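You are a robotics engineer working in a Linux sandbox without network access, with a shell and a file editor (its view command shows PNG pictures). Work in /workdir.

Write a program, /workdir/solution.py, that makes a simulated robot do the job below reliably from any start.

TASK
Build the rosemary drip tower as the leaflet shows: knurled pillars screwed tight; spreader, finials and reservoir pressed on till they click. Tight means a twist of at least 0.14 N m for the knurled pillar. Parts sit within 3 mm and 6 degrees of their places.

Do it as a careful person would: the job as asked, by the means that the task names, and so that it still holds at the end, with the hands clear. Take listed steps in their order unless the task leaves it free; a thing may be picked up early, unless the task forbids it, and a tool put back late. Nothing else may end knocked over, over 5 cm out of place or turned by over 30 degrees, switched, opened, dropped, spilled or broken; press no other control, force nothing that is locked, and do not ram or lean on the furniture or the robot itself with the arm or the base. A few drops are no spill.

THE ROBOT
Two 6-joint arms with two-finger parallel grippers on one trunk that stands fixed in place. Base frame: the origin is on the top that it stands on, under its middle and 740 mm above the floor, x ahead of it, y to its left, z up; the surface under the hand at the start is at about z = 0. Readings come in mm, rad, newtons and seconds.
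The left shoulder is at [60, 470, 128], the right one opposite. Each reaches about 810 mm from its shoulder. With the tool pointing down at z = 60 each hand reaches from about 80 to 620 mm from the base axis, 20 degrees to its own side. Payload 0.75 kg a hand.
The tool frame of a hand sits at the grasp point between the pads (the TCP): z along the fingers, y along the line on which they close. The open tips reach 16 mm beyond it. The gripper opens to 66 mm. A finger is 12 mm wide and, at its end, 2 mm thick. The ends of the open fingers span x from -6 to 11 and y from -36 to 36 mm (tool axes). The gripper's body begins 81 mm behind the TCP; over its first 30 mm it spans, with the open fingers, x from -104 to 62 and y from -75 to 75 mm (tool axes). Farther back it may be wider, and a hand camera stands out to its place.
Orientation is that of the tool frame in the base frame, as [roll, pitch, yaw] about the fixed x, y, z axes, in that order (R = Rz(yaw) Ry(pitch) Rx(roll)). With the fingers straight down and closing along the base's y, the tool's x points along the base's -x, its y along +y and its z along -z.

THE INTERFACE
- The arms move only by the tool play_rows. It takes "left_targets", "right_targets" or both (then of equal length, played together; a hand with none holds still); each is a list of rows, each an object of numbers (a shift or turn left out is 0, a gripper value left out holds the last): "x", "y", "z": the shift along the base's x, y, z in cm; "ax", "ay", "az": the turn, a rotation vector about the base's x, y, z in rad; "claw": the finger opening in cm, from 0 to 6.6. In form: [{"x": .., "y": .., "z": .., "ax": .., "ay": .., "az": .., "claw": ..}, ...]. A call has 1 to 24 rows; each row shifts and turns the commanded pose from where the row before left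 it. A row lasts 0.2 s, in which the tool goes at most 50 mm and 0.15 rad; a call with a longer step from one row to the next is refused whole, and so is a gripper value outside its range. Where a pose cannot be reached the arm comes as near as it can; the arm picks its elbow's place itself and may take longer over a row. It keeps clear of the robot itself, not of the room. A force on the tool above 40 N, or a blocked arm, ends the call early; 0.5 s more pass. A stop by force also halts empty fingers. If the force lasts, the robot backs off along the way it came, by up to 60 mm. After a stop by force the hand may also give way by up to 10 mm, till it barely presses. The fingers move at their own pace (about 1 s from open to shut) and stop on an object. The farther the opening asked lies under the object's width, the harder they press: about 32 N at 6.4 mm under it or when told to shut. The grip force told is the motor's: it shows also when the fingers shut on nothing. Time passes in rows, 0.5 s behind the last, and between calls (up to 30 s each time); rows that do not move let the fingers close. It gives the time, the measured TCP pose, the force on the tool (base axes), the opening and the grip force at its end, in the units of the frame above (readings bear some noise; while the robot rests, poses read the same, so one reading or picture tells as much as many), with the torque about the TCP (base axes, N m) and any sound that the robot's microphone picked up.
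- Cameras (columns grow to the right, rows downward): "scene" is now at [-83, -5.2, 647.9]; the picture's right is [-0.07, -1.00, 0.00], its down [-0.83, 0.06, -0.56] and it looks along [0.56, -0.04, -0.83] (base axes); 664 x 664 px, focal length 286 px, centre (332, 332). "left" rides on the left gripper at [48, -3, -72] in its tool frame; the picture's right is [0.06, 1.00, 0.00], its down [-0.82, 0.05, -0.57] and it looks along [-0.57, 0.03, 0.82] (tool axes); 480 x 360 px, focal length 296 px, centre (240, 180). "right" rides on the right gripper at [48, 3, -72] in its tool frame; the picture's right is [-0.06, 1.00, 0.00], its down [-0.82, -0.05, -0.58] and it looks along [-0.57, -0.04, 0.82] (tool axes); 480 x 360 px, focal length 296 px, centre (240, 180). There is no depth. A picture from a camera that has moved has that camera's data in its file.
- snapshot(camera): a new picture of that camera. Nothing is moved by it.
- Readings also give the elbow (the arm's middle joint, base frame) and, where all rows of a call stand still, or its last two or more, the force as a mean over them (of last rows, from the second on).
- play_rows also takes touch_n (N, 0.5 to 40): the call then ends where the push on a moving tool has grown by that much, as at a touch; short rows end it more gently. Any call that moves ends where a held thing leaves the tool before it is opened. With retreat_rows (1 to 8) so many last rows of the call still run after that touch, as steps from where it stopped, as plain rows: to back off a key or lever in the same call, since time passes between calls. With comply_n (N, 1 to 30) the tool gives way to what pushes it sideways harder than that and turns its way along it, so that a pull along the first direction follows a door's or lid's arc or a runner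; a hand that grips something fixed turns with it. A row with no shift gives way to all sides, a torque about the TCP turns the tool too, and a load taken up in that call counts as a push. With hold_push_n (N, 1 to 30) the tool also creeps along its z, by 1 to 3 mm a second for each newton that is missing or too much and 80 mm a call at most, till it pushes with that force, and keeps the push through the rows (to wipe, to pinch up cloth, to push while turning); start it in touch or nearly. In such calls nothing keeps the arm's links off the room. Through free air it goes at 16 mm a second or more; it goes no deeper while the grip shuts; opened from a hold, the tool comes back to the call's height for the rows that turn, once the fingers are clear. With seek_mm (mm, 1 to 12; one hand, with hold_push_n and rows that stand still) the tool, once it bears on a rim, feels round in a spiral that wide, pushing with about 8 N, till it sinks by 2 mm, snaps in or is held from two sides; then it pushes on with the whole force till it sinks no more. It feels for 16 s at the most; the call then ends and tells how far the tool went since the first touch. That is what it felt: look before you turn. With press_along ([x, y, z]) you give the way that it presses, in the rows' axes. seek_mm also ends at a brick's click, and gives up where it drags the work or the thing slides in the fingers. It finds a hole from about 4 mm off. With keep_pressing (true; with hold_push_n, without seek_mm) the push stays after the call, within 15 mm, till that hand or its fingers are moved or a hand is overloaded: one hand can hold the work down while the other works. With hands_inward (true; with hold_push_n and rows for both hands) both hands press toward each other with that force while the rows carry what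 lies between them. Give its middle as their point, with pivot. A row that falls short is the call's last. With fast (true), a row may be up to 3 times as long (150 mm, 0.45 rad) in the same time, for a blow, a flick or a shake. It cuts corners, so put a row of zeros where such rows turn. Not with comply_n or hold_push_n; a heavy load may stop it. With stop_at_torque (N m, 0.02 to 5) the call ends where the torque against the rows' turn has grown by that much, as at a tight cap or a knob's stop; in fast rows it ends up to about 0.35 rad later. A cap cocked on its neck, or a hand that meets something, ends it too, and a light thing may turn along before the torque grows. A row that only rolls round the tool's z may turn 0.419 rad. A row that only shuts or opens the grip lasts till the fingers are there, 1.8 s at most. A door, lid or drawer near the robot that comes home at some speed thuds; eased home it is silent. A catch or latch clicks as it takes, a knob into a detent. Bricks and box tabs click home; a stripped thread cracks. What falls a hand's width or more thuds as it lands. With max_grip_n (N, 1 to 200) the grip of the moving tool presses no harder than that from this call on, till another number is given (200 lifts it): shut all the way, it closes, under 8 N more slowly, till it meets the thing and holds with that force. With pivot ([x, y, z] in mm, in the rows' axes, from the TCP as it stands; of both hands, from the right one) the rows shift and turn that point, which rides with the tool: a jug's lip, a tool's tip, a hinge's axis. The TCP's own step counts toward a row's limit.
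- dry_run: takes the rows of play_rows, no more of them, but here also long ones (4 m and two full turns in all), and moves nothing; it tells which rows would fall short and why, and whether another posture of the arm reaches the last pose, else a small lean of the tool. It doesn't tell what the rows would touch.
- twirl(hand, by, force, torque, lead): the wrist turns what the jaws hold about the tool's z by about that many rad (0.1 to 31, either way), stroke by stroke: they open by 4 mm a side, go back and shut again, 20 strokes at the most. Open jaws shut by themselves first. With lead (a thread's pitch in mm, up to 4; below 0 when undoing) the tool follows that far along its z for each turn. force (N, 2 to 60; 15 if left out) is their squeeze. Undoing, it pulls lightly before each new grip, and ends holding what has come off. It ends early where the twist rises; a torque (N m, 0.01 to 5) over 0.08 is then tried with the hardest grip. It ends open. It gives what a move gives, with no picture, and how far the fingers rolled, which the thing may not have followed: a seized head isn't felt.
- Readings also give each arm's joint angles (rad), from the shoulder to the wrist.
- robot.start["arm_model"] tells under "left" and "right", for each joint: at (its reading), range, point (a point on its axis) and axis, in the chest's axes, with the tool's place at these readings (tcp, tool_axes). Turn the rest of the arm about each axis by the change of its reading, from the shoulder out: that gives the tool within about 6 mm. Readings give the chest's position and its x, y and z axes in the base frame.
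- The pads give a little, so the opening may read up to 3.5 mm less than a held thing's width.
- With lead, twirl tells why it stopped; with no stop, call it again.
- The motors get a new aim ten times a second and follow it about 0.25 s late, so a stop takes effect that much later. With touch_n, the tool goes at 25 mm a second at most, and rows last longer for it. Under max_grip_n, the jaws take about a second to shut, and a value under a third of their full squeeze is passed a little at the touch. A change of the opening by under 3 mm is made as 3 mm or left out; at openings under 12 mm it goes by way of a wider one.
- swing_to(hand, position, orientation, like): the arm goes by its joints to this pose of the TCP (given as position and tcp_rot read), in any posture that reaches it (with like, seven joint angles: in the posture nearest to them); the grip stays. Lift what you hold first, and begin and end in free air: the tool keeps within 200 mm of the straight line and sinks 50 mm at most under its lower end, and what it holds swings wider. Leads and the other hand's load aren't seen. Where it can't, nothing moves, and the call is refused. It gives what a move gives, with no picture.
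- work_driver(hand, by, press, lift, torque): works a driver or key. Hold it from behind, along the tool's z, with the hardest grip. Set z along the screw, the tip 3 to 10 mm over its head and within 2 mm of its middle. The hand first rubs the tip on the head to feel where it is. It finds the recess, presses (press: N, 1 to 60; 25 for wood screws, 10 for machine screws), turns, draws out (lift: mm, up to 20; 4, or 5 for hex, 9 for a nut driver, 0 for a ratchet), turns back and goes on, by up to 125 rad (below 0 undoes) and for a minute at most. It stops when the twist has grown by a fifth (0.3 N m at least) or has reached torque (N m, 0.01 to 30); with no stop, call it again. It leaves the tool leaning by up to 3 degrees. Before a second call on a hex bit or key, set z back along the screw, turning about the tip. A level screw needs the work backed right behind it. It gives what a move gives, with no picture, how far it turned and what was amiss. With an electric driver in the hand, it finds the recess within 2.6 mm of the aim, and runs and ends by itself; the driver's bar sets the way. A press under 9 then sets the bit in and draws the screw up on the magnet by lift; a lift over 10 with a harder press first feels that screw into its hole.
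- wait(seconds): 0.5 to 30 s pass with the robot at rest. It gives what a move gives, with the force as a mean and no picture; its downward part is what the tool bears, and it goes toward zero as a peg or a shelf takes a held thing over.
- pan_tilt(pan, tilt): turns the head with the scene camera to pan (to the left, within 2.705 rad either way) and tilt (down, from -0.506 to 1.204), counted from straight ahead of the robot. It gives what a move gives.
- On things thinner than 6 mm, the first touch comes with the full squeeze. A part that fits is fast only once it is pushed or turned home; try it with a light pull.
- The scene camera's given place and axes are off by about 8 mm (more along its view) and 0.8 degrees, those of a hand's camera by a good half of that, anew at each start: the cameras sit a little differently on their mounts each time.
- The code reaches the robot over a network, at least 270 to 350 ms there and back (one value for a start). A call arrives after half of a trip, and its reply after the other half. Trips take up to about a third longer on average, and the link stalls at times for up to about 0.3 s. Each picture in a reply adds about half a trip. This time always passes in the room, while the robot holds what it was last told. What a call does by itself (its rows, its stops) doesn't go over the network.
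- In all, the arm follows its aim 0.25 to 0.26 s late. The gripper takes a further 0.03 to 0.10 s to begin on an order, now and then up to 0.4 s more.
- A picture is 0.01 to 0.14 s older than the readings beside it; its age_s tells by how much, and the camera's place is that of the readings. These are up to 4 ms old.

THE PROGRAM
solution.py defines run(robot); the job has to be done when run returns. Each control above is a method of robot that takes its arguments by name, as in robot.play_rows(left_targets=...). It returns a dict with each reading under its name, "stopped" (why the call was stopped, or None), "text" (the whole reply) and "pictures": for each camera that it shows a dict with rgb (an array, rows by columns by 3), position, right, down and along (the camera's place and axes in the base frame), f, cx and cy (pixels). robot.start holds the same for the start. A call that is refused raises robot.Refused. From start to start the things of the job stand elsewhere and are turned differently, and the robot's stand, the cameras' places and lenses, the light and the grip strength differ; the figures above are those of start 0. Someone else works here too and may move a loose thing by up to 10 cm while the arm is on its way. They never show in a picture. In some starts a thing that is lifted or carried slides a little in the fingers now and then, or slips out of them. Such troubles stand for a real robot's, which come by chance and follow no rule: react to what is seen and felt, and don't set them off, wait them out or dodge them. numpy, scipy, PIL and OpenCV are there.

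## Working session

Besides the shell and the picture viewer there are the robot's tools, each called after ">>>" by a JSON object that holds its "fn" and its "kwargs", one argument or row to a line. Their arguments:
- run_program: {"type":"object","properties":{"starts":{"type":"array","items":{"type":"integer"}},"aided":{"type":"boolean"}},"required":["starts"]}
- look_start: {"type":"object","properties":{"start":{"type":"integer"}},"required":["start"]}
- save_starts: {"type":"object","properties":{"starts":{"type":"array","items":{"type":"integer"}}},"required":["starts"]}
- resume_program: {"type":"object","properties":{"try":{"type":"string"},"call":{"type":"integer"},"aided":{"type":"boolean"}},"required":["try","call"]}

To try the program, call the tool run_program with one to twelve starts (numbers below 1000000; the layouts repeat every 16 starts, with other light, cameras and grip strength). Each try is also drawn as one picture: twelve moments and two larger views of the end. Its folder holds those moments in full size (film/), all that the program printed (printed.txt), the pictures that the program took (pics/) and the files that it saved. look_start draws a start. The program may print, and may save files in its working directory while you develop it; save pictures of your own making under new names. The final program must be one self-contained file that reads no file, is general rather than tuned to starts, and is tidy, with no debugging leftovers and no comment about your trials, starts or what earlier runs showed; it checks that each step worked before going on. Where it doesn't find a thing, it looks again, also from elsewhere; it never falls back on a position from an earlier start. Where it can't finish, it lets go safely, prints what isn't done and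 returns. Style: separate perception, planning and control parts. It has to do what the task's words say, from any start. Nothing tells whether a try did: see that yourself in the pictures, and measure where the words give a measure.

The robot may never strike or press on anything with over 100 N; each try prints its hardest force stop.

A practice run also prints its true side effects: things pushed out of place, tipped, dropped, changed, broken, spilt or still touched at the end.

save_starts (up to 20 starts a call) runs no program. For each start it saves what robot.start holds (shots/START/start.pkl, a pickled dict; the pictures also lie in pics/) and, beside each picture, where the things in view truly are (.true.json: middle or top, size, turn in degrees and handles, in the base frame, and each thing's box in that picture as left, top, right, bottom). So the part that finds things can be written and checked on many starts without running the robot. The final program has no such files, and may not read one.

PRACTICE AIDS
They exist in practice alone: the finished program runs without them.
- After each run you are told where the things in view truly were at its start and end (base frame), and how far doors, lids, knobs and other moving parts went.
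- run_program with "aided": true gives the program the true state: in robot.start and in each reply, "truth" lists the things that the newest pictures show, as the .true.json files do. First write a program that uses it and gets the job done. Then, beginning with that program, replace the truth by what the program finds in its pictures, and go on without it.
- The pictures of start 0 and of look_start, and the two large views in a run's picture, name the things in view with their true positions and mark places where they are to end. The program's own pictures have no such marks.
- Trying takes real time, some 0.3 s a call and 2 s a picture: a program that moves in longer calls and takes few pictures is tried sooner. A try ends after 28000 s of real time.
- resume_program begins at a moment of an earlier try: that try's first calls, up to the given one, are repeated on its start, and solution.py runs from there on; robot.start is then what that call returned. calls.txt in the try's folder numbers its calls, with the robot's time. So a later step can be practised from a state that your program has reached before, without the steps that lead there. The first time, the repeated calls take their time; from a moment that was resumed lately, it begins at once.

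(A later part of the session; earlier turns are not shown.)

```bash
cd /workdir && cat fin mk && cat src/j_job.py
```

```text
#!/usr/bin/env python3
# final build: src/*.py without dev lines -> solution.py
import glob,ast,re
out=[]
for f in sorted(glob.glob('/workdir/src/*.py')):
    L=[l for l in open(f).read().splitlines() if not l.strip().startswith('say(') and not l.rstrip().endswith('# dev')]
    out.append('\n'.join(L).strip('\n'))
txt='\n\n\n'.join(out)+'\n'; ast.parse(txt)
open('/workdir/solution.py','w').write(txt)
print(len(txt.splitlines()),'lines; longest',max(map(len,txt.splitlines())))
#!/bin/bash
# mk [resume-checkpoint] [stop-kind] : dev build
cd /workdir; { echo "import os; os.environ['OPENBLAS_NUM_THREADS']='1'"; cat src/*.py; echo "RESUME='${1:+/workdir/runs/$1.pkl}'; STOP='$2'; KEEP=${KEEP:-1}"; cat dev/tail.py $EXP; } > solution.py; python3 -c "import ast;ast.parse(open('solution.py').read())"
class Arms(dict):
    """Both arms by their side; one works at a time."""

    @property
    def clicks(self):
        return sum(arm.clicks for arm in self.values())

    def park(self, but=None):
        for side, arm in self.items():
            if side != but and np.linalg.norm(difference(rest_pose(side), arm.hand.pose)) > 40:
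                arm.travel(rest_pose(side))

    def call_on(self, side):
        self.park(but=side)
        return self[side]


# ======================================================================================
# Control: taking the cameras to where they can see
# ======================================================================================

SURVEY_NEAR = [(inward * DEG, 260, 200, -25 * DEG) for inward in (-15, 22, 60, 97)]
SURVEY_FAR = [(inward * DEG, 390, 210, -10 * DEG) for inward in (82, 62, 42, 22, 2, -16)]
SECOND_SURVEY = [*[(inward * DEG, 290, 180, -8 * DEG, 65 * DEG) for inward in range(-30, 90, 28)],
                 *[(inward * DEG, 450, 160, 0, -40 * DEG) for inward in range(75, -10, -16)]]
BASE_VIEWS = [(0, -10 * DEG, 300), (50 * DEG, 5 * DEG, 230), (-50 * DEG, 5 * DEG, 230), (0, 32 * DEG, 270)]
CLOSE_VIEWS = [(-55 * DEG, 8 * DEG, 170), (0, -12 * DEG, 170), (55 * DEG, 8 * DEG, 170)]
SIDE_VIEWS = [(-45 * DEG, 22 * DEG, 150), (0, 30 * DEG, 150), (45 * DEG, 22 * DEG, 150)]
TOWER_VIEWS = [(0, 15 * DEG, 300), (35 * DEG, 15 * DEG, 300)]
WHOLE_VIEWS = [(-8 * DEG, 20 * DEG, 290), (25 * DEG, 20 * DEG, 290), (58 * DEG, 20 * DEG, 290)]
HIGH_VIEWS = [(-45 * DEG, 0, 400), (0, -10 * DEG, 400), (45 * DEG, 0, 400)]
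# Farther out to either side than this stand other people's things, which may be that high.
OWN_PLACE, STRANGE_HEIGHT = 540, 140
# The arms cannot well hold their cameras over what is higher than this.
HIGH_UP = 230


class Scout:
    def __init__(self, arms, sight):
        self.arms, self.sight, self.world = arms, sight, sight.world

    def pictures_from(self, side, views):
        """Yields a picture from each view, taken higher up where something is in the way."""
        arm = self.arms.call_on(side)
        for view in views:
            try:
                arm.travel(clear_view(Room(self.world, arm.hand, FULLY_OPEN), view))
                if arm.hand.opening < FULLY_OPEN - 6:
                    arm.open_to(FULLY_OPEN)
                yield self.sight.take(side)
            except Mishap as trouble:
                print(f"A view is left out: {trouble}.")

    def side_for(self, point):
        return min(SIDES, key=lambda side: abs(flat_distance(point, SHOULDER[side]) - 380))

    def pictures_of(self, point, views):
        side = self.side_for(point)
        unknown = [body.shape.height for body in self.world.bodies if body.lost]
        lowest = max([45 if abs(point[1]) < OWN_PLACE else STRANGE_HEIGHT, *unknown]) + 35
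        pictures = list(self.pictures_from(side, [view_of(side, point, *view, lowest) for view in views]))
        self.sight.review(pictures)
        return pictures

    def glance_at_tower(self, side, base):
        """Sees where the tower stands now, for its base doesn't show from above the parts on it."""
        for picture in self.pictures_from(side, [view_of(side, base.middle + 25 * UP, *view, 120) for view in TOWER_VIEWS]):
            match = self.sight.study(picture, base, BASE_SLID)
            if match and match.support > FAINT:
                return
        base.doubtful = True
        self.locate_tower(base)

    def locate_tower(self, base):
        """Finds a tower that has been moved: if need be from above, but first without moving an arm."""
        if not self.sight.find_tower([self.sight.take(camera) for camera in (*SIDES, "scene")], base):
            side = self.side_for(base.middle)
            top = max(body.pose[2, 3] + body.shape.height for body in self.world.present() if body.root is base)
            pictures = list(self.pictures_from(side, [view_of(side, base.middle, *view, top + 60) for view in HIGH_VIEWS]))
            self.arms.park()
            if not self.sight.find_tower([*pictures, self.sight.take("scene")], base):
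                raise Mishap("the tower is nowhere to be seen")

    def survey_tower(self, top):
        """Looks at the whole tower from all round, and tells how well each part shows where it should be."""
        middle = (top.root.middle + 2 * top.middle) / 3
        pictures = [picture for side in SIDES
                    for picture in self.pictures_from(side, [view_of(side, middle, *view, 120) for view in WHOLE_VIEWS])]
        return self.sight.review_tower(pictures, top.root)

    def sweep(self, views):
        pictures = [picture for side in SIDES for picture in self.pictures_from(side, [sweep_view(side, *v) for v in views])]
        self.arms.park()
        pictures.append(self.sight.take("scene"))
        self.sight.review(pictures)
        return pictures

    def overview(self):
        """A picture of the scene that shows the base, for which the head turns if need be."""
        self.arms.park()
        for pan, tilt in ((0, 1.1), (0.4, 0.9), (-0.4, 0.9), (0, 0.8)):
            picture = self.sight.take("scene")
            if base := self.sight.find_base(picture):
                return picture, base
            self.sight.turn_head(pan, tilt)
        raise Mishap("the tower's base is nowhere to be seen")

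    def survey(self):
        """Finds the base and the parts, and learns the arms' errors on the way."""
        overview, base = self.overview()
        leaflet = self.sight.find_leaflet(overview)
        close, wide = [], []
        for side in SIDES:
            wide += self.pictures_from(side, [sweep_view(side, *view) for view in SURVEY_NEAR])
            close += self.pictures_from(side, [view_of(side, base.middle, *view, 150) for view in BASE_VIEWS])
            wide += self.pictures_from(side, [sweep_view(side, *view) for view in SURVEY_FAR])
        pictures = [*close, *wide, overview]
        self.sight.review(pictures)
        if leaflet:
            self.sight.track(overview, leaflet)
        self.sight.take_stock(pictures)
        self.clear_doubts(pictures)
        if not any(body.lost for body in self.world.bodies):
            self.sight.keep_backdrop(pictures)
        return base

    def floors(self, kind):
        tops = [body.pose[2, 3] + body.shape.solids[0].high[2] for body in self.world.present()
                if body.root.kind in ("base", "rack") and not body.shape.round]
        return list(dict.fromkeys([HOLDER_HEIGHTS.get(kind, 2), 2, *tops]))

    def inspect(self, body, point):
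        """Takes a close look whether a lost body is near the point, and how it stands or lies."""
        pictures = self.pictures_of(point, BASE_VIEWS if body.shape.reach > 60 else CLOSE_VIEWS)
        floors = [floor for floor in self.floors(body.kind) if abs(point[2] - floor) < 70]
        found = self.sight.find(pictures, body.kind, floors, True, point) if pictures else []
        say("   inspect", body.kind, point, *[f"{s.middle} {tilt_of(s.pose) / DEG:.0f} {s.support:.2f}" for s in found[:2]])
        if found and found[0].support > SEEN - 0.06:
            T, spread = self.sight.settled(found[0])
            self.world.put(body, nearest_spin(body.kind, T, body.pose), spread)
            self.sight.review(pictures, [body])
            body.inspected = True
        return not body.lost

    def search(self, body, earlier):
        """Looks for a lost body ever farther afield."""
        rounds = (lambda: earlier or self.pictures_of(body.middle * LEVEL, BASE_VIEWS[:3]),
                  lambda: self.sweep(SECOND_SURVEY), lambda: self.sweep(SURVEY_NEAR + SURVEY_FAR))
        for pictures in rounds:
            for sighting in self.sight.find(pictures(), body.kind, self.floors(body.kind), toppled=True)[:3]:
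                if sighting.support > FAINT and self.inspect(body, sighting.middle):
                    return
        body.sought = True
        print(f"The {body.kind} is nowhere to be seen.")

    def clear_doubts(self, earlier=None):
        for body in self.world.bodies:
            if body.doubtful:
                body.lost, body.doubtful = True, False
                self.inspect(body, body.middle)
        for body in self.world.bodies:
            if body.lost and not body.sought:
                self.search(body, earlier)


# ======================================================================================
# Control: taking a part and fitting it
# ======================================================================================

TIGHT, TAPS = 0.17, 16
# A stroke has to fit into one call, since each call counts the torque's growth afresh.
STROKE, STROKES = 3.3, 14


class Fitter:
    """One arm at work, guided by its camera."""

    def __init__(self, arm, sight):
        self.arm, self.hand, self.sight, self.world = arm, arm.hand, sight, sight.world

    def expect(self, body, *slacks, least=GONE):
        """Brings the body's pose up to date from a new picture, which has to show it."""
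        match = self.sight.look(self.arm.side, body, *slacks)
        if match and match.support < least:
            raise Mishap(f"the {body.kind} is not where it should be")

    def aim_at(self, part):
        """Brings a fitted part's pose up to date from a new picture, which has to show the tower in its place."""
        self.sight.look(self.arm.side, part)
        if part.root.doubtful:
            raise Mishap("the tower is not where it should be")

    def pick(self, body, carry):
        arm, grip = self.arm, inverse(body.pose) @ carry.pick
        arm.travel(backed(carry.pick, STAND_OFF))
        arm.open_to(carry.grip.opening)
        body.doubtful = True
        self.expect(body, PART_SLID)
        arm.glide(backed(body.pose @ grip, 28))
        self.expect(body, PART_SLID, least=GONE if body.inspected else SEEN - 0.1)
        arm.glide(backed(body.pose @ grip, 4), 6)
        arm.settle(body.pose @ grip, 1.0)
        if not arm.shut_on(carry.grip.width, GENTLE_GRIPS.get(body.kind, FULL_GRIP)):
            raise Mishap(f"the fingers did not shut on the {body.kind}")
        say("  width", self.hand.opening, carry.grip.width, arm.miss(body.pose @ grip), arm.reply[f"{arm.side}_grasp_force"])
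        self.world.grasp(body, self.hand)
        arm.load, body.doubtful = body, False
        arm.glide(raised(self.hand.pose, PICK_LIFT), 7)
        self.expect(body, ASKEW, FAR_ASKEW)

    def place(self, seat):
        arm, body, step = self.arm, self.arm.load, seat.step
        room = Room(self.world, self.hand, arm.release_opening, but=[body])
        cost, tool = best_stop(room, seat.pose @ spins(body.kind) @ inverse(body.local), seat.clearing, 35)
        if cost == np.inf:
            raise Mishap(f"the {body.kind} cannot be fitted as it is held")
        spin = inverse(seat.pose) @ tool @ body.local
        say("  place cost", round(cost, 1), self.hand.readings_for(tool))

        def goal():
            return seat.pose @ spin @ inverse(body.local)

        arm.travel(raised(goal(), seat.clearing + 12))
        self.expect(body, ASKEW, FAR_ASKEW)
        if seat.base.doubtful:
            raise Mishap("the tower is not where it should be")
        arm.glide(raised(goal(), seat.clearing))
        arm.glide(raised(goal(), step.depth + 7), 8)
        height = self.insert(goal, seat)
        arm.let_go()
        self.world.put(body, raised(seat.pose, max(height, 0) * step.drags), SEATED, seat.carrier)
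        self.world.loosen(body.root, JOSTLED)

    def insert(self, goal, seat):
        """Lowers the part onto its host and tells how high it stays. Where it lands on a rim, it tries a little aside."""
        arm, step, guess, drift = self.arm, seat.step, Guess(np.zeros(3)), np.zeros(3)
        level, engaged = step.depth - 1, step.depth - 3.5
        for tap in range(TAPS):
            self.expect(arm.load, ASKEW, FAR_ASKEW)
            aim = guess.best() - drift
            line = shifted(goal(), aim)
            arm.settle(raised(line, level + 3.5), 0.5, 1.0)
            reached = aim + arm.lower(line, engaged if step.drags or tap % 4 == 3 else 0)
            say("    tap", guess.best()[:2], reached)
            if reached[2] < (engaged - 1 if step.drags else min(1.8 + tap / 3, 0.4 * step.depth, 4)):
                return reached[2]
            if reached[2] < level - 2:
                guess = Guess(guess.best())
            guess.missed(reached)
            drift += 0.35 * (np.clip(reached - aim, -2, 2) * LEVEL - drift)
            level = reached[2]
            arm.glide(raised(self.hand.pose, 4))
            self.world.loosen(seat.base, JOSTLED / 12)
        raise Mishap(f"the {arm.load.kind} does not go in")

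    def shift(self, body, carry, step):
        """Takes a fitted part's weight off its seat and moves it a step aside, within the play of the joints below."""
        arm, grip = self.arm, inverse(upright(body.pose)) @ carry.pick
        arm.travel(backed(carry.pick, STAND_OFF))
        arm.open_to(carry.grip.opening)
        for distance in (28, 4):
            self.expect(body)
            line = upright(body.pose) @ grip
            arm.glide(backed(line, distance), 6)
        arm.settle(line)
        if not arm.shut_on(carry.grip.width, LIGHT_GRIP):
            raise Mishap(f"the fingers did not shut on the {body.kind}")
        across = line[:3, 1]
        goal = shifted(self.hand.pose, step + UP - across * (across @ arm.miss(line)))
        say("  shift", step, "width", self.hand.opening, "miss", arm.miss(line), "across", across)
        arm.glide(goal, 0.7)
        arm.settle(goal, 0.4, 0.7)
        say("  shifted", arm.miss(goal))
        arm.open_to(carry.grip.opening)
        arm.glide(backed(self.hand.pose, 35), 8)

    def set_down(self, tool):
        """Leaves the part on the table, going by feel."""
        arm, body = self.arm, self.arm.load
        arm.travel(raised(tool, PICK_LIFT))
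        arm.glide(raised(tool, 12), 6)
        arm.lower(raised(tool, -1))
        body.doubtful = True
        arm.let_go()

    def withdraw(self):
        """Gets the hand clear and empty after a mishap."""
        arm, body = self.arm, self.arm.load
        arm.await_fingers()
        if body and self.hand.opening > 3:
            arm.glide(raised(self.hand.pose, 55 * (self.hand.pose[2, 3] < 330)), 5)
            self.set_down(plan_set_down(self.world, self.hand, body))
        else:
            if body:
                body.lost = True
            arm.let_go()

    def press(self, body, tool, travel):
        """Pushes a part ever harder with the fingertips till it clicks, or rests after that travel; tells how far it went."""
        arm, clicks, sunk = self.arm, self.arm.clicks, -np.inf
        arm.travel(raised(body.pose @ tool, 22))
        self.aim_at(body)
        arm.open_to(PRESSES[body.kind][0])
        line = upright(body.pose) @ tool
        arm.settle(raised(line, 8))
        line = shifted(line, arm.lower(raised(line, -travel)) * LEVEL)
        with expecting_stop("force"):
            for _ in arm.push(line, range(6, 34, 3)):
                say("   press", _, arm.miss(line), arm.reply[f"{arm.side}_wrist_force"], round(travel, 1))
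                before, sunk = sunk, -arm.height_above(line)
                if arm.clicks > clicks or travel - 0.3 < sunk < before + 0.3 or np.linalg.norm(arm.miss(line)) > travel + 5:
                    break
        arm.ease_off()
        arm.glide(raised(line, 22), 8)
        arm.open_to(FULLY_OPEN)
        self.world.loosen(body.root, JOSTLED)
        return sunk

    def screw(self, pillar, grip):
        """Turns a pillar stroke by stroke, bearing on it so that the base stays, till the twist stops two strokes."""
        arm, hand, stops = self.arm, self.hand, 0
        arm.travel(backed(pillar.pose @ grip, STAND_OFF + 10))
        arm.open_to(40)
        for _ in range(STROKES):
            self.aim_at(pillar)
            arm.settle(upright(pillar.pose) @ grip, 0.8, 2)
            line, start = hand.pose, hand.q[5]
            arm.open_to(0)
            arm.bear(line, 12)
            stops = (stops + 1) * arm.twist(0.9 if stops else STROKE, TIGHT)
            say("  stroke", round(hand.q[5] - start, 2), arm.miss(line), arm.reply[f"{arm.side}_torque"], arm.reply[f"{arm.side}_wrist_force"])
            pillar.local[2, 3] = max(pillar.local[2, 3] - THREAD_PITCH * (hand.q[5] - start) / (2 * np.pi), BASE_TOP)
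            arm.ease_off()
            arm.open_to(40)
            self.world.loosen(pillar.root, JOSTLED)
            if stops == 2:
                return arm.glide(backed(hand.pose, 60), 10)
            arm.roll(start - hand.q[5])
        raise Mishap("the pillar does not get tight")


# ======================================================================================
# The job
# ======================================================================================


ATTEMPTS = 8


class Job:
    def __init__(self, robot):
        self.robot, self.world = robot, World()
        self.sight = Sight(robot, self.world)
        self.arms = Arms({side: Arm(robot, self.world, hand) for side, hand in self.world.hands.items()})
        self.scout = Scout(self.arms, self.sight)
        self.at_work = Fitter(self.arms["left"], self.sight)
        self.tower, self.seats, self.studs = {}, {}, None

    def seat(self, step, number):
        hosts = self.tower[step.host]
        if step.count > len(hosts):
            return Seat(step, hosts, self.studs[number])
        return Seat(step, hosts if step.count < len(hosts) else [hosts[number]])

    def fitter(self, hand):
        self.at_work = Fitter(self.arms.call_on(hand.side), self.sight)
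        return self.at_work

    def insist(self, action, *arguments):
        """Does an action; after a mishap it clears the hand, looks what has become of things and tries again."""
        base, mishap = self.tower["base"][0], None
        for _ in range(ATTEMPTS):
            try:
                if base.doubtful:
                    self.scout.locate_tower(base)
                if mishap:
                    self.at_work.withdraw()
                self.scout.clear_doubts()
                return action(*arguments)
            except Mishap as trouble:
                mishap = trouble
                print(f"Trying again: {mishap}.")
        raise mishap

    def fetch(self, seat, shunned):
        """Picks up a part for the seat. One that no hand can take straight there is first moved to a handier spot."""
        kind = seat.step.kind
        loose = [body for body in self.world.all_of(kind) if not body.carrier and not body.lost]
        loose = [body for body in loose if seat.is_blocked_by(body)] or loose
        plans = [(carry, body) for body in loose
                 if (carry := plan_carry(self.world, body, body.pose, seat.pose, seat.clearing, shunned))]
        detours = plans or [(carry, body) for body in loose if (carry := plan_stopover(self.world, body, seat, shunned))]
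        if not detours:
            shunned.clear()
            for body in self.world.all_of(kind):
                body.doubtful, body.sought = body in loose, False
            raise Mishap(f"no {kind} can be {'reached' if loose else 'found'}")
        carry, body = min(detours, key=lambda plan: plan[0].cost)
        say(body.kind, carry.hand.side, round(180 - tilt_of(carry.place) / DEG), "cost", round(carry.cost, 1), bool(plans))
        shunned.append((carry.hand.side, carry.pick))
        self.fitter(carry.hand).pick(body, carry)
        if not plans:
            self.at_work.set_down(carry.place)
            raise Mishap(f"the {body.kind} had to be moved first")
        return body

    def bring(self, seat, shunned):
        body = self.fetch(seat, shunned)
        self.at_work.place(seat)
        self.check(body, seat)
        return body

    def check(self, body, seat):
        """Makes sure that a part sits in its seat; a first doubt is cleared up from other sides."""
        match = self.sight.look(self.at_work.arm.side, body, ASKEW)
        say("  seated", difference(body.pose, seat.pose)[:3], round(tilt_of(body.pose) / DEG, 1))
        if not (seat.holds(body) and match and match.support > GONE):
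            self.check_closely(body, seat)

    def check_closely(self, body, seat):
        rivals = [body.pose] + [raised(seat.pose, height) for height in np.arange(0, seat.step.depth + 4, 10)]
        self.world.put(body, seat.pose, SEATED, seat.carrier)
        pictures = self.scout.pictures_of(body.middle, SIDE_VIEWS if body.middle[2] > HIGH_UP else CLOSE_VIEWS)
        sighting = self.sight.reconsider(pictures, body, rivals)
        if sighting.support < GONE or not seat.holds(sighting):
            self.world.put(body, sighting.pose, ASKEW / 4)
            body.doubtful = sighting.support < FAINT
            raise Mishap(f"the {body.kind} does not sit right")
        body.local[2, 3] += max(sighting.pose[2, 3] - body.pose[2, 3], 0)

    def press(self, body, travel):
        self.world.put(body, upright(body.pose), SEATED, body.carrier)
        hand, tool = plan_press(self.world, body)
        say("  press with", hand.side, round(180 - tilt_of(tool) / DEG))
        return self.fitter(hand).press(body, tool, travel)

    def click_home(self, body, seat, clicks):
        if self.arms.clicks == clicks:
            self.press(body, seat.step.travel + 4)
        if self.arms.clicks == clicks:
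            raise Mishap(f"the {body.kind} did not click")
        body.local[2, 3] -= seat.step.travel

    def slide_home(self, body, seat):
        height = max(body.pose[2, 3] - seat.pose[2, 3], 0)
        sunk = self.press(body, height)
        body.local[2, 3] -= np.clip(sunk, -8, height)
        if sunk < height - 1.5:
            raise Mishap(f"the {body.kind} did not go home")

    def plug_home(self, body, seat):
        """A plug may stay askew till the full push lays its head flat."""
        self.press(body, max(body.pose[2, 3] - seat.pose[2, 3], 0) + 4)
        self.world.put(body, seat.pose, SEATED, seat.carrier)
        sighting = self.sight.measure(self.scout.pictures_of(body.middle, SIDE_VIEWS), body)
        if sighting.support < GONE or tilt_of(sighting.pose) > 3.5 * DEG or sighting.pose[2, 3] > seat.pose[2, 3] + 1.2:
            body.local[2, 3] += max(sighting.pose[2, 3] - body.pose[2, 3], 0)
            raise Mishap(f"the {body.kind} does not sit flat")

    def screw_home(self, pillar):
        hand, grip = plan_twist(self.world, pillar)
        self.fitter(hand).screw(pillar, grip)

    def inspect_tower(self, top):
        """Tells how well each part shows in its seat. A lid that was found off its seat is first put back."""
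        lids = self.tower.get("lid", ())
        for lid in lids:
            if lid.root is lid:
                self.bring(self.seats[lid], [])
        supports = self.scout.survey_tower(top)
        for lid in lids:
            say("  lid", round(supports.get(lid, 0), 2), difference(lid.pose, self.seats[lid].pose)[:3])
            if supports.get(lid, 0) < SEEN or not self.seats[lid].holds(lid):
                self.check_closely(lid, self.seats[lid])
        return supports

    def put_plumb(self, allowed, *kinds):
        """Moves the top parts of a stack till they stand within the allowed distance of the base's axis.

        Where they spring back, it moves them beyond it.
        """
        parts = [self.tower[kind][0] for kind in kinds]
        for gain in (1, 1.5, 1.8, 1.8, 1.5, 0):
            self.inspect_tower(parts[0])
            offsets = np.array([(part.middle - part.root.middle) * LEVEL for part in parts])
            say("  plumb", offsets[:, :2].ravel(), "truth", true_offsets(parts))
            if np.linalg.norm(offsets, axis=1).max() < allowed:
                return
            carry = plan_shift(self.world, parts[0])
            if not (carry and gain):
                break
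            self.fitter(carry.hand).shift(parts[0], carry, -gain * offsets.mean(0))
        print(f"The {kinds[-1]} stays {np.linalg.norm(offsets[-1]):.1f} mm off the base's axis.")

    def fit(self, step, number):
        seat, clicks = self.seat(step, number), self.arms.clicks
        self.insist(self.scout.glance_at_tower, self.at_work.arm.side, seat.base)
        body = self.insist(self.bring, seat, [])
        if step.fit == "screw":
            self.insist(self.screw_home, body)
        elif step.fit == "click":
            self.insist(self.click_home, body, seat, clicks)
        elif step.fit == "sleeve":
            self.insist(self.slide_home, body, seat)
        elif step.fit == "plug":
            self.insist(self.plug_home, body, seat)
        self.tower.setdefault(step.kind, []).append(body)
        self.seats[body] = seat
        if step.kind in STACKS:
            self.insist(self.put_plumb, *STACKS[step.kind])

    def prepare(self):
        """Looks around, and decides to begin with the stud that is farther from the pillars."""
        base = self.scout.survey()
        self.tower["base"], pillar = [base], self.world.all_of("knurled pillar")[0]
        self.studs = sorted((-SPAN, SPAN), key=lambda x: -flat_distance(apply(base.pose, (x, 0, 0)), pillar.middle))

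    def build(self):
        self.prepare()
        for step in STEPS:
            for number in range(step.count):
                self.fit(step, number)

    def verify(self):
        """Makes sure that all parts still sit in their seats; those above the ring are in plain view."""
        supports = self.insist(self.inspect_tower, self.tower["reservoir"][0])
        say("  verify", *[f"{b.kind[:3]}{100 * s:.0f}" for b, s in supports.items()])
        for body, support in supports.items():
            if support < (SEEN if body.middle[2] > self.tower["ring"][0].middle[2] else GONE) - 0.08:
                raise Mishap(f"the {body.kind} no longer shows in its seat")

    def stand_down(self):
        """Leaves both hands empty and clear of the tower."""
        for action in (self.at_work.withdraw, self.arms.park):
            try:
                action()
            except Mishap as trouble:
                print(f"While standing down: {trouble}.")

    def do(self):
        try:
            self.build()
            self.verify()
            self.insist(self.arms.park)
            print("The tower is built.")
        except Mishap as trouble:
            self.stand_down()
            missing = [step.kind for step in STEPS if len(self.tower.get(step.kind, ())) < step.count]
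            print(f"Giving up: {trouble}. Not fitted: {', '.join(missing) or 'nothing'}.")


def run(robot):
    Job(robot).do()
```

```bash
cd /workdir && cat src/f_find.py src/g_sight.py
```

```text
# ======================================================================================
# Perception: finding things whose place is not known
# ======================================================================================

MAP_CORNER, MAP_CELL, MAP_SIZE = np.array([-80.0, -680]), 4.0, (200, 340)
CAMERA_DOUBT = covariance(0.8, 0.8, 0.005, 0.005)


@dataclass
class Sighting:
    kind: str
    pose: np.ndarray
    spread: np.ndarray = None
    support: float = 0.0

    @property
    def middle(self):
        return apply(self.pose, SHAPES[self.kind].middle)


def spins(kind):
    """The turns of a part that leave it looking the same."""
    return np.array([pose(R=rot_z(a * DEG)) for a in range(0, 360, 15 if SHAPES[kind].round else 180)])


def nearest_spin(kind, T, like):
    return max(T @ spins(kind), key=lambda spun: spun[:3, 0] @ like[:3, 0])


def unexplained(world, picture):
    """The pixels that show neither the fingers nor a known thing in its own paint."""
    free = np.float32(picture.covered == 0)
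    for body in world.present():
        for solid, points in zip(body.shape.solids, (apply(body.pose, s.corners) for s in body.shape.solids)):
            if solid.paint != "beech" and picture.depth(points).min() > 20:
                hull = cv2.convexHull(picture.project(points).round().astype(np.int32))
                (left, top), (right, bottom) = np.clip([hull[:, 0].min(0) - 2, hull[:, 0].max(0) + 3], 0, picture.size)
                if right > left and bottom > top:
                    inside = cv2.fillConvexPoly(np.zeros((bottom - top, right - left), np.uint8), hull - [left, top], 1)
                    own = cv2.dilate(inside, None) & (likeness(picture.rgb[top:bottom, left:right], solid.paint) > 0.1)
                    free[top:bottom, left:right] *= 1 - own
    return free


def paint_map(world, pictures, paint, heights):
    """How well the pictures agree that the paint is at these heights above each cell of the table."""
    total, count = 0, 0.3
    rows, columns = np.ogrid[:MAP_SIZE[0], :MAP_SIZE[1]]
    for picture in pictures:
        seen = unexplained(world, picture)
        layers = np.dstack([likeness(picture.rgb, paint) * seen, seen])
        lens = np.array([[picture.focal, 0, picture.centre[0]], [0, picture.focal, picture.centre[1]], [0, 0, 1]])
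        flat = 0
        for height in heights:
            plane = picture.pose[:3, :3].T @ np.c_[MAP_CELL * np.eye(3)[:, [1, 0]], [*MAP_CORNER, height] - picture.eye]
            flat = flat + cv2.warpPerspective(layers, lens @ plane, MAP_SIZE[::-1],
                                              flags=cv2.WARP_INVERSE_MAP | cv2.INTER_LINEAR)
        depth = np.float32(plane[2, 0] * columns + plane[2, 1] * rows + plane[2, 2])
        weight = (depth > 40) * (300 / np.maximum(depth, 300)) ** 2 / len(heights)
        total, count = total + flat[..., 0] * weight, count + flat[..., 1] * weight
    return total / count


def likely_places(world, pictures, kind, floor, backdrop=()):
    """Where blobs of the kind's paint and size lie that the backdrop lacks, the clearest first, each with its heading."""
    solid = SHAPES[kind].solids[0]
    bulk = solid.corners[solid.corners[:, 0] > 0.8 * solid.high[0], 2]
    heights = floor + bulk.min() + np.ptp(bulk) * np.array([0.15, 0.5, 0.9])
    paint = np.maximum(paint_map(world, pictures, solid.paint, heights) - paint_map(world, backdrop, solid.paint, heights), 0)
    size = min(solid.high[1] * 1.5, solid.high[0]) / MAP_CELL
    blobs = cv2.GaussianBlur(paint, (0, 0), size / 2) - cv2.GaussianBlur(paint, (0, 0), 1.5 * size)
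    peaks = np.argwhere((blobs == ndimage.maximum_filter(blobs, int(2 * size) + 3)) & (blobs > 0.04))
    for cell in sorted(peaks, key=lambda cell: -blobs[tuple(cell)]):
        cell, heading = (cell, 0) if SHAPES[kind].round else best_box(paint, cell, solid.high[:2] / MAP_CELL)
        spot = pose((*(MAP_CORNER + MAP_CELL * cell), floor), rot_z(heading))
        if not any(clashes(Sighting(kind, spot), body) for body in world.present()):
            yield spot


def best_box(paint, cell, half):
    """The middle and heading of the box, over the given cell, that the paint fills best."""
    reach = int(np.hypot(*half)) + 4
    patch = cv2.getRectSubPix(paint.astype(np.float32), (4 * reach + 1,) * 2, cell[::-1].astype(float))
    offsets = np.moveaxis(np.mgrid[-reach:reach + 1, -reach:reach + 1], 0, -1)
    fits = []
    for heading in np.arange(0, np.pi, 3 * DEG):
        beyond = (abs(offsets @ rot_z(heading)[:2, :2]) - half).max(2)
        fill = cv2.matchTemplate(patch, np.float32(np.clip(-beyond, -1, 1) * (beyond < 3)), cv2.TM_CCORR) * (beyond < 0)
        fits.append((fill.max(), cell + offsets.reshape(-1, 2)[fill.argmax()], heading))
    return max(fits, key=lambda fit: fit[0])[1:]


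@functools.cache
def toppled_poses(kind):
    """The poses, with the middle above the origin, in which a round part can rest when it has toppled."""
    shape = SHAPES[kind]
    if not shape.round:
        return []
    section = np.vstack([solid.outline * [sign, 1] for solid in shape.solids for sign in (1, -1)]) - [0, shape.middle[2]]
    hull = cv2.convexHull(section.astype(np.float32))[:, 0].astype(float)
    poses = []
    for a, b in zip(hull, np.roll(hull, -1, 0)):
        outward, upward = unit(b - a)[::-1] * [1, -1]
        lying = pose(UP * (a @ [outward, upward]), rot_y(np.arctan2(outward, -upward))) @ pose(-shape.middle)
        if outward > 0.1 and np.linalg.norm(b - a) > max(11, shape.radius / 2):
            poses += [pose(R=rot_z(heading)) @ lying for heading in np.arange(0, 360, 30) * DEG]
    return poses


def best_views(world, pictures, middle, reach, but=None):
    """The pictures that show a place best and from different sides, each with its screens."""
    probes = middle + np.r_[np.eye(3), -np.eye(3)[:2], [UP / 2]] * 0.55 * reach
    rated = []
    for picture in pictures:
        clear = picture.shows(picture.project(probes))
        if clear.mean() > 0.6:
            screens = world.screens(picture, middle, reach, but)
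            for shape, T in screens:
                clear &= ~shape.hides(apply(inverse(T), probes), apply(inverse(T), picture.eye), 0)
            rated.append([clear.mean() ** 3 / np.linalg.norm(picture.eye - middle), picture, screens])
    chosen = []
    while rated and len(chosen) < 3:
        rated.sort(key=lambda view: view[0])
        rating, picture, screens = rated.pop()
        if chosen and rating < 1 / 900:
            break
        chosen.append((picture, screens))
        for view in rated:
            view[0] *= min(1, 0.6 + np.linalg.norm(unit(view[1].eye - middle) - unit(picture.eye - middle)))
    return chosen


def weigh(views, kind, T, spread):
    """Refines a guessed pose with each view in turn and tells how well they all support the result."""
    shape = SHAPES[kind]
    M = lever(np.eye(3), -T[:3, :3] @ shape.middle)
    spread, misses = M @ spread @ M.T, 0
    for picture, screens in views:
        match = match_shape(picture, shape, T, spread + CAMERA_DOUBT, screens)
        if match and match.support > 0.33:
            gain = spread @ np.linalg.inv(np.eye(6) + match.information @ (spread + CAMERA_DOUBT))
            T = nudged(T, gain @ (match.pull + match.information @ difference(match.pose, T)))
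            spread = spread - gain @ match.information @ spread
        elif (misses := misses + 1) == min(2, len(views)):
            return Sighting(kind, T, spread)
    matches = [m for picture, screens in views if (m := match_shape(picture, shape, T, CAMERA_DOUBT / 2, screens))]
    weights = [m.support * m.share for m in matches]
    return Sighting(kind, T, spread, np.dot(weights, [m.support for m in matches]) / max(sum(weights), 0.45))


def sighting_at(world, pictures, kind, spot, toppled):
    """The pose of a kind near a spot that the pictures support best; upright counts as likelier, sunken as unlikely."""
    shape = SHAPES[kind]
    views = best_views(world, pictures, apply(spot, shape.middle), shape.reach)
    upright = weigh(views, kind, spot, covariance(6, 4, 0.002, 0.05 * (not shape.round)))
    others = []
    if 0.4 < upright.support < 0.82:
        others.append(weigh(views, kind, upright.pose, covariance(3, 4, 0.3, 0.05)))
    if toppled and upright.support < 0.75:
        rough = [weigh(views[:1], kind, spot @ T, covariance(8, 2, 0.02, 0.2)) for T in toppled_poses(kind)]
        rough.sort(key=lambda sighting: -sighting.support)
        others += [weigh(views, kind, guess.pose, covariance(3, 4, 0.08, 0.15)) for guess in rough[:4] if guess.support]
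        if kind in TOP_HEAVY:
            others.append(weigh(views, kind, spot @ pose(UP * shape.height, rot_y(np.pi)), covariance(6, 4, 0.002, 0)))

    def merit(sighting):
        sunken = sighting.pose[2, 3] < world.surfaces(kind, sighting.middle).min() - 5
        return sighting.support + 0.05 * (sighting is upright) - 0.2 * sunken

    return max([upright, *others], key=merit)


def is_mirage(world, backdrop, sighting):
    """Whether a sighting is but a shadow or a print, which the backdrop shows nearly as well."""
    views = best_views(world, backdrop, sighting.middle, SHAPES[sighting.kind].reach)
    return weigh(views, sighting.kind, sighting.pose, covariance(2, 2, 0.03, 0.03)).support > 0.6 * sighting.support


def clashes(a, b):
    """Whether two things would fill the same room."""
    if b.kind in HOLDERS:
        return False
    middle, shape = apply(inverse(b.pose), a.middle), SHAPES[b.kind]
    if shape.round and shape.radius < 40:
        return np.hypot(*middle[:2]) < shape.radius + 6 and -4 < middle[2] < shape.height + 2
    return shape.distance(middle) < 1


# ======================================================================================
# Perception: keeping the world in step with the pictures
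# ======================================================================================

SURE, SEEN, FAINT, GONE = 0.6, 0.52, 0.36, 0.28
HEAD_DOUBT, BASE_DOUBT = covariance(9, 9, 0.015, 0.015), covariance(12, 0, 0, 0.03)
SEATED, PLAY = covariance(0.7, 0.4, 0.004, 0.004), covariance(0.8, 0, 0, 0)
# By how much things may have moved since they were last seen.
JOSTLED, BASE_SLID, PART_SLID = covariance(1.5, 0, 0, 0.015), covariance(4, 0, 0, 0.05), covariance(6, 1, 0.01, 0.05)
ASKEW, FAR_ASKEW = covariance(2, 3, 0.08, 0.03), covariance(5, 7, 0.25, 0.05)
SEARCH_ORDER = ("dark shelf", "pale shelf", "plain pillar", "plain pillar", "knurled pillar", "knurled pillar",
                "stopper", "nozzle", "basket", "reservoir", "chamber", "beaker", "saucer", "lid", "ring",
                "finial", "finial", "spreader", "filter")
# Where the parts stand in their holders.
HOLDER_PLACES = {"board": [("plain pillar", 75, -70), ("plain pillar", 0, -70),
                           ("knurled pillar", 75, 0), ("knurled pillar", 75, 70)],
                 "rack": [("nozzle", 0, 0), ("stopper", 60, 0)],
                 "rails": [("dark shelf", 0, 0), ("pale shelf", 0, 76)]}


def slipped_poses(body):
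    """Where a held part may be after it slid or swung between the pads."""
    tool = body.carrier.pose
    slid = [raised(body.pose, height) for height in (-7, -14, -21, 7, 14)]
    return slid + [tool @ pose(R=rot_y(a * DEG)) @ inverse(tool) @ body.pose for a in (-15, 15, -30, 30, -45, 45)]


class Sight:
    def __init__(self, robot, world):
        self.robot, self.world = robot, world
        self.wood = dict.fromkeys((*SIDES, "scene"), WOOD)
        self.mounts, self.backdrop = {side: [] for side in SIDES}, []
        self.told_mounts = {side: inverse(Picture(robot.start["pictures"][side], WOOD).pose) @ read_pose(robot.start, side)
                            for side in SIDES}
        self.head = world.add("head", Picture(robot.start["pictures"]["scene"], WOOD).pose, HEAD_DOUBT)
        self.head.mount = np.eye(4)
        world.add("pole", np.eye(4), 0)
        for side in SIDES:
            world.add("arm stand", pose(SHOULDER[side] * LEVEL), 0)

    def turn_head(self, pan, tilt):
        self.robot.pan_tilt(pan=pan, tilt=tilt)
        self.world.put(self.head, Picture(self.robot.snapshot(camera="scene")["pictures"]["scene"], WOOD).pose, HEAD_DOUBT)

    def take(self, camera):
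        shot = self.robot.snapshot(camera=camera)["pictures"][camera]
        self.wood[camera] = wood_colour(shot["rgb"], self.wood[camera])
        picture = Picture(shot, self.wood[camera])
        picture.holder = self.world.hands.get(camera, self.head)
        if camera in SIDES:
            self.note_fingers(picture, picture.holder)
        picture.pose = picture.holder.pose @ picture.holder.mount
        return picture

    def note_fingers(self, picture, hand):
        """The first pictures of the open fingers tell how the camera sits on the hand."""
        self.world.move_hand(hand, joints_for(hand.side, picture.pose @ self.told_mounts[hand.side]))
        picture.q, mounts = hand.q, self.mounts[hand.side]
        if len(mounts) < 9 and (match := match_fingers(picture, forward(hand.side, hand.q), hand.opening)):
            mounts.append(inverse(match.pose) @ picture.pose)
            hand.mount = nudged(mounts[0], np.median([difference(mount, mounts[0]) for mount in mounts], 0))
        picture.pose = hand.mount
        for finger in finger_points(FINGER_COVER, hand.opening):
            picture.cover(finger)

    def match(self, picture, body, start, slack=0):
        picture.pose = picture.holder.pose @ picture.holder.mount
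        M = lever(np.eye(3), body.pose[:3, 3] - body.middle)
        spread = self.world.doubt(body, picture.holder) + M @ (slack + np.zeros((6, 6))) @ M.T
        return match_shape(picture, body.shape, start, spread,
                           self.world.screens(picture, body.middle, body.shape.reach, body))

    def track(self, picture, body, *slacks):
        """Learns from the body's match. It also tries whether the body has moved by as much as each slack."""
        match, change = self.match(picture, body, body.pose), None
        guesses = [(body.pose, slack) for slack in slacks]
        if slacks and body.carrier is picture.holder and match and match.support < SEEN:
            guesses += [(T, ASKEW) for T in slipped_poses(body)]
        for start, slack in guesses if match else ():
            moved = self.match(picture, body, start, slack)
            if moved and moved.share > 0.35 and moved.support > max(SEEN - 0.08, match.support + (0.03 if change else 0.08)):
                match, change = moved, (start, slack)
        if change:
            body.local = inverse(body.frame) @ change[0]
            self.world.loosen(body, change[1], pose(body.middle))
        if match and match.support > SEEN - 0.16 * match.share and match.count >= 20:
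            self.world.learn_match(body, picture.holder, match)
            picture.pose = picture.holder.pose @ picture.holder.mount
        return match

    def in_view(self, picture, farthest):
        """The kit's parts that may show in a picture, those that look largest first."""
        rated = []
        for body in self.world.present():
            depth = picture.depth(body.middle)
            size = picture.focal * body.shape.reach / depth
            inside = np.all(abs(picture.project(body.middle) - picture.centre) < picture.size / 2 + size / 2)
            if body.kind in (*SEARCH_ORDER, "base") and 30 < depth < farthest and inside:
                rated.append((size, body))
        return [body for _, body in sorted(rated, key=lambda pair: -pair[0])]

    def review(self, pictures, bodies=None):
        """Learns from pictures that were taken earlier, and gives each body's mean support in them."""
        now, matches = {hand: hand.q for hand in self.world.hands.values()}, {}
        for picture in pictures:
            if picture.holder in now:
                self.world.move_hand(picture.holder, picture.q)
            picture.pose = picture.holder.pose @ picture.holder.mount
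            for body in self.in_view(picture, 520 if picture.holder in now else 1000):
                if (bodies is None or body in bodies) and (match := self.track(picture, body)):
                    matches.setdefault(body, []).append(match)
        for hand, q in now.items():
            self.world.move_hand(hand, q)
        return {body: np.average([m.support for m in found], weights=[m.count for m in found])
                for body, found in matches.items()}

    def look(self, side, focus, *slacks):
        return self.study(self.take(side), focus, *slacks)

    def study(self, picture, focus, *slacks):
        """Learns from a fresh picture, and gives the match of the body in focus.

        Other things on the table that ought to show well and don't become doubtful; the tower is judged as a whole.
        """
        evidence = {}
        for body in [body for body in self.in_view(picture, 400) if body is not focus][:7]:
            match = self.track(picture, body, *[BASE_SLID] * (body.kind == "base"))
            if match and not body.root.carrier:
                evidence.setdefault(body.root, []).append((match.support, match.count * (1.6 if match.share > 0.6 else 1)))
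        for thing, matches in evidence.items():
            supports, weights = np.transpose(matches)
            if weights.sum() > 65 and np.average(supports, weights=weights) < GONE / 2:
                thing.doubtful = True
        return self.track(picture, focus, *slacks)

    def find(self, pictures, kind, floors, toppled=False, near=None):
        """The sightings of a kind at places that no known thing takes, the best first."""
        spots, backdrop = [], self.backdrop if near is None else []
        for floor in floors:
            places = (T for T in likely_places(self.world, pictures, kind, floor, backdrop)
                      if near is None or flat_distance(T[:3, 3], near) < 45
                      if floor < 5 or abs(self.world.floors(kind, T[:3, 3]) - floor).min() < 3)
            spots += [T for T in itertools.islice(places, 12 if toppled else 8)
                      if not any(np.linalg.norm((T - spot)[:3, 3]) < 9 for spot in spots)]
        found = [sighting_at(self.world, pictures, kind, spot, toppled) for spot in spots]
        found = [s for s in found if s.support and not any(clashes(s, body) for body in self.world.present())]
        return sorted((s for s in found if not is_mirage(self.world, backdrop, s)), key=lambda s: -s.support)

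    def keep_backdrop(self, pictures):
        """Keeps pictures with all parts blanked out, to tell later on what is new on the table."""
        for picture, body in itertools.product(pictures, self.world.present()):
            corners = apply(body.pose, np.vstack([solid.corners for solid in body.shape.solids]))
            corners += 3 * unit(corners - body.middle)
            if body.kind in (*SEARCH_ORDER, "base") and picture.depth(corners).min() > 20:
                picture.cover(corners[cv2.convexHull(np.float32(picture.project(corners)), returnPoints=False)[:, 0]])
        self.backdrop = pictures

    def reconsider(self, pictures, body, rivals):
        """The sighting that the pictures support best: at the body's own pose, or else near a rival pose."""
        views = best_views(self.world, pictures, body.middle, body.shape.reach, body)
        own = weigh(views, body.kind, body.pose, SEATED)
        others = [weigh(views, body.kind, T, FAR_ASKEW) for T in rivals]
        say("  reconsider", *[f"{s.support:.2f} {difference(s.pose, body.pose)[:3]} {tilt_of(s.pose) / DEG:.0f}" for s in [own, *others]])
        return max([own, *others], key=lambda sighting: sighting.support + 0.06 * (sighting is own))

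    def measure(self, pictures, body):
        """The body's pose as these pictures alone have it."""
        views = best_views(self.world, pictures, body.middle, body.shape.reach, body)
        sighting = body
        for _ in range(2):
            sighting = weigh(views, body.kind, sighting.pose, ASKEW)
            say("  lean", len(views), round(sighting.support, 2), sighting.pose[:2, 2] / DEG, difference(sighting.pose, body.pose)[:3], [t["tilt"] for t in self.robot.last.get("truth") or [] if "stopper" in t["name"]])
        return sighting

    def review_tower(self, pictures, base):
        """Reviews the tower's parts, each of which may have shifted within its play."""
        tower = [body for body in self.world.present() if body.root is base]
        for body in tower:
            if body.kind != "knurled pillar":
                self.world.loosen(body, JOSTLED if body is base else PLAY)
        return self.review(pictures, tower)

    def find_base(self, picture):
        found = self.find([picture], "base", [0])
        if found and found[0].support > FAINT:
            return self.world.add("base", on_table(found[0].pose), BASE_DOUBT)

    def find_tower(self, pictures, base):
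        """Tries the base, with all that stands on it, where it was and at each likely place; tells whether it shows."""
        before, found = base.pose, []
        base.lost = True
        spots = [before, *itertools.islice(likely_places(self.world, pictures, "base", 0, self.backdrop), 4)]
        base.lost = False
        for spot in spots:
            base.local = nearest_spin("base", spot, before)
            for spread in (covariance(10, 1, 0.002, 0.1), BASE_SLID):
                views = best_views(self.world, pictures, base.middle, base.shape.reach, base)
                sighting = weigh(views, "base", base.pose, spread)
                base.local = on_table(sighting.pose)
            found.append(sighting)
        say("  tower", *[f"{s.middle} {s.support:.2f}" for s in found])
        base.local, best = before, max(found, key=lambda sighting: sighting.support)
        if best.support > GONE - 0.08:
            self.world.put(base, on_table(best.pose), BASE_SLID)
        return not base.doubtful

    def find_leaflet(self, picture):
        """The leaflet is the sheet of paper nearest to straight ahead; its lower edge rests on the table."""
        paper = cv2.morphologyEx(np.uint8(likeness(picture.rgb, "paper") > 0.5), cv2.MORPH_CLOSE, np.ones((3, 3)))
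        paper = cv2.morphologyEx(np.uint8(ndimage.binary_fill_holes(paper)), cv2.MORPH_OPEN, np.ones((25, 25)))
        feet = []
        for contour in cv2.findContours(paper, cv2.RETR_EXTERNAL, cv2.CHAIN_APPROX_NONE)[0]:
            middle = picture.on_level(contour[:, 0].mean(0), 135)
            if cv2.contourArea(contour) > 4000 and middle[0] > 300:
                feet.append((middle[0] - 78, middle[1], 0))
        if feet:
            T = pose(min(feet, key=lambda foot: abs(foot[1])), rot_y(30 * DEG))
            match = match_shape(picture, SHAPES["leaflet"], T, covariance(25, 1, 0.01, 0.02))
            return self.world.add("leaflet", match.pose if match else T, covariance(12, 1, 0.01, 0.02))

    def add_holders(self):
        """Puts each holder under those of its parts that have been found."""
        for holder, places in HOLDER_PLACES.items():
            pairs = [(np.array([x, y, 0]), body.pose[:3, 3] * LEVEL)
                     for kind, x, y in places for body in self.world.all_of(kind)]
            guesses = [pose(there, rot_z(heading_of(yonder - there) - heading_of(b - a))) @ pose(-a)
                       for (a, there), (b, yonder) in itertools.combinations(pairs, 2)
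                       if flat_distance(a, b) > 1 and abs(flat_distance(a, b) - flat_distance(there, yonder)) < 6]
            if guesses and not self.world.all_of(holder):
                self.world.add(holder, min(guesses, key=lambda T: sum(min(flat_distance(apply(T, a), there), 10)
                                                                      for a, there in pairs)), 0)

    def take_stock(self, pictures):
        """Adds all parts to the world; those that no picture shows well count as lost."""
        missed = []
        for kinds in (SEARCH_ORDER[:8], SEARCH_ORDER[8:]):
            new = []
            for kind in kinds:
                found = self.find(pictures, kind, [HOLDER_HEIGHTS.get(kind, 2)])
                if found and found[0].support > SEEN:
                    new.append(self.world.add(kind, *self.settled(found[0])))
                    new[-1].doubtful = found[0].support < SURE or self.world.doubt(new[-1])[2, 2] > 0.5
                else:
                    missed.append(kind)
            self.review(pictures, new)
            self.add_holders()
        for kind in missed:
            self.world.add(kind, np.eye(4), 0).lost = True

    def settled(self, sighting):
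        """The pose and covariance of a sighted part, stood on the floor that it is about level with."""
        T, shape = sighting.pose, SHAPES[sighting.kind]
        floors = self.world.floors(sighting.kind, sighting.middle)
        if tilt_of(T) < 9 * DEG:
            T = upright(pose(sighting.middle, T[:3, :3])) @ pose(-shape.middle)
        rises = floors - min(apply(T, solid.corners)[:, 2].min() for solid in shape.solids)
        rise, level = rises[abs(rises).argmin()], tilt_of(T) < 0.01
        rests = abs(rise) < 5
        return raised(T, rise * rests), covariance(4, (0.2 if level else 1) if rests else 3, 0.002 if level else 0.08,
                                                   0 if level and shape.round else 0.08)
```

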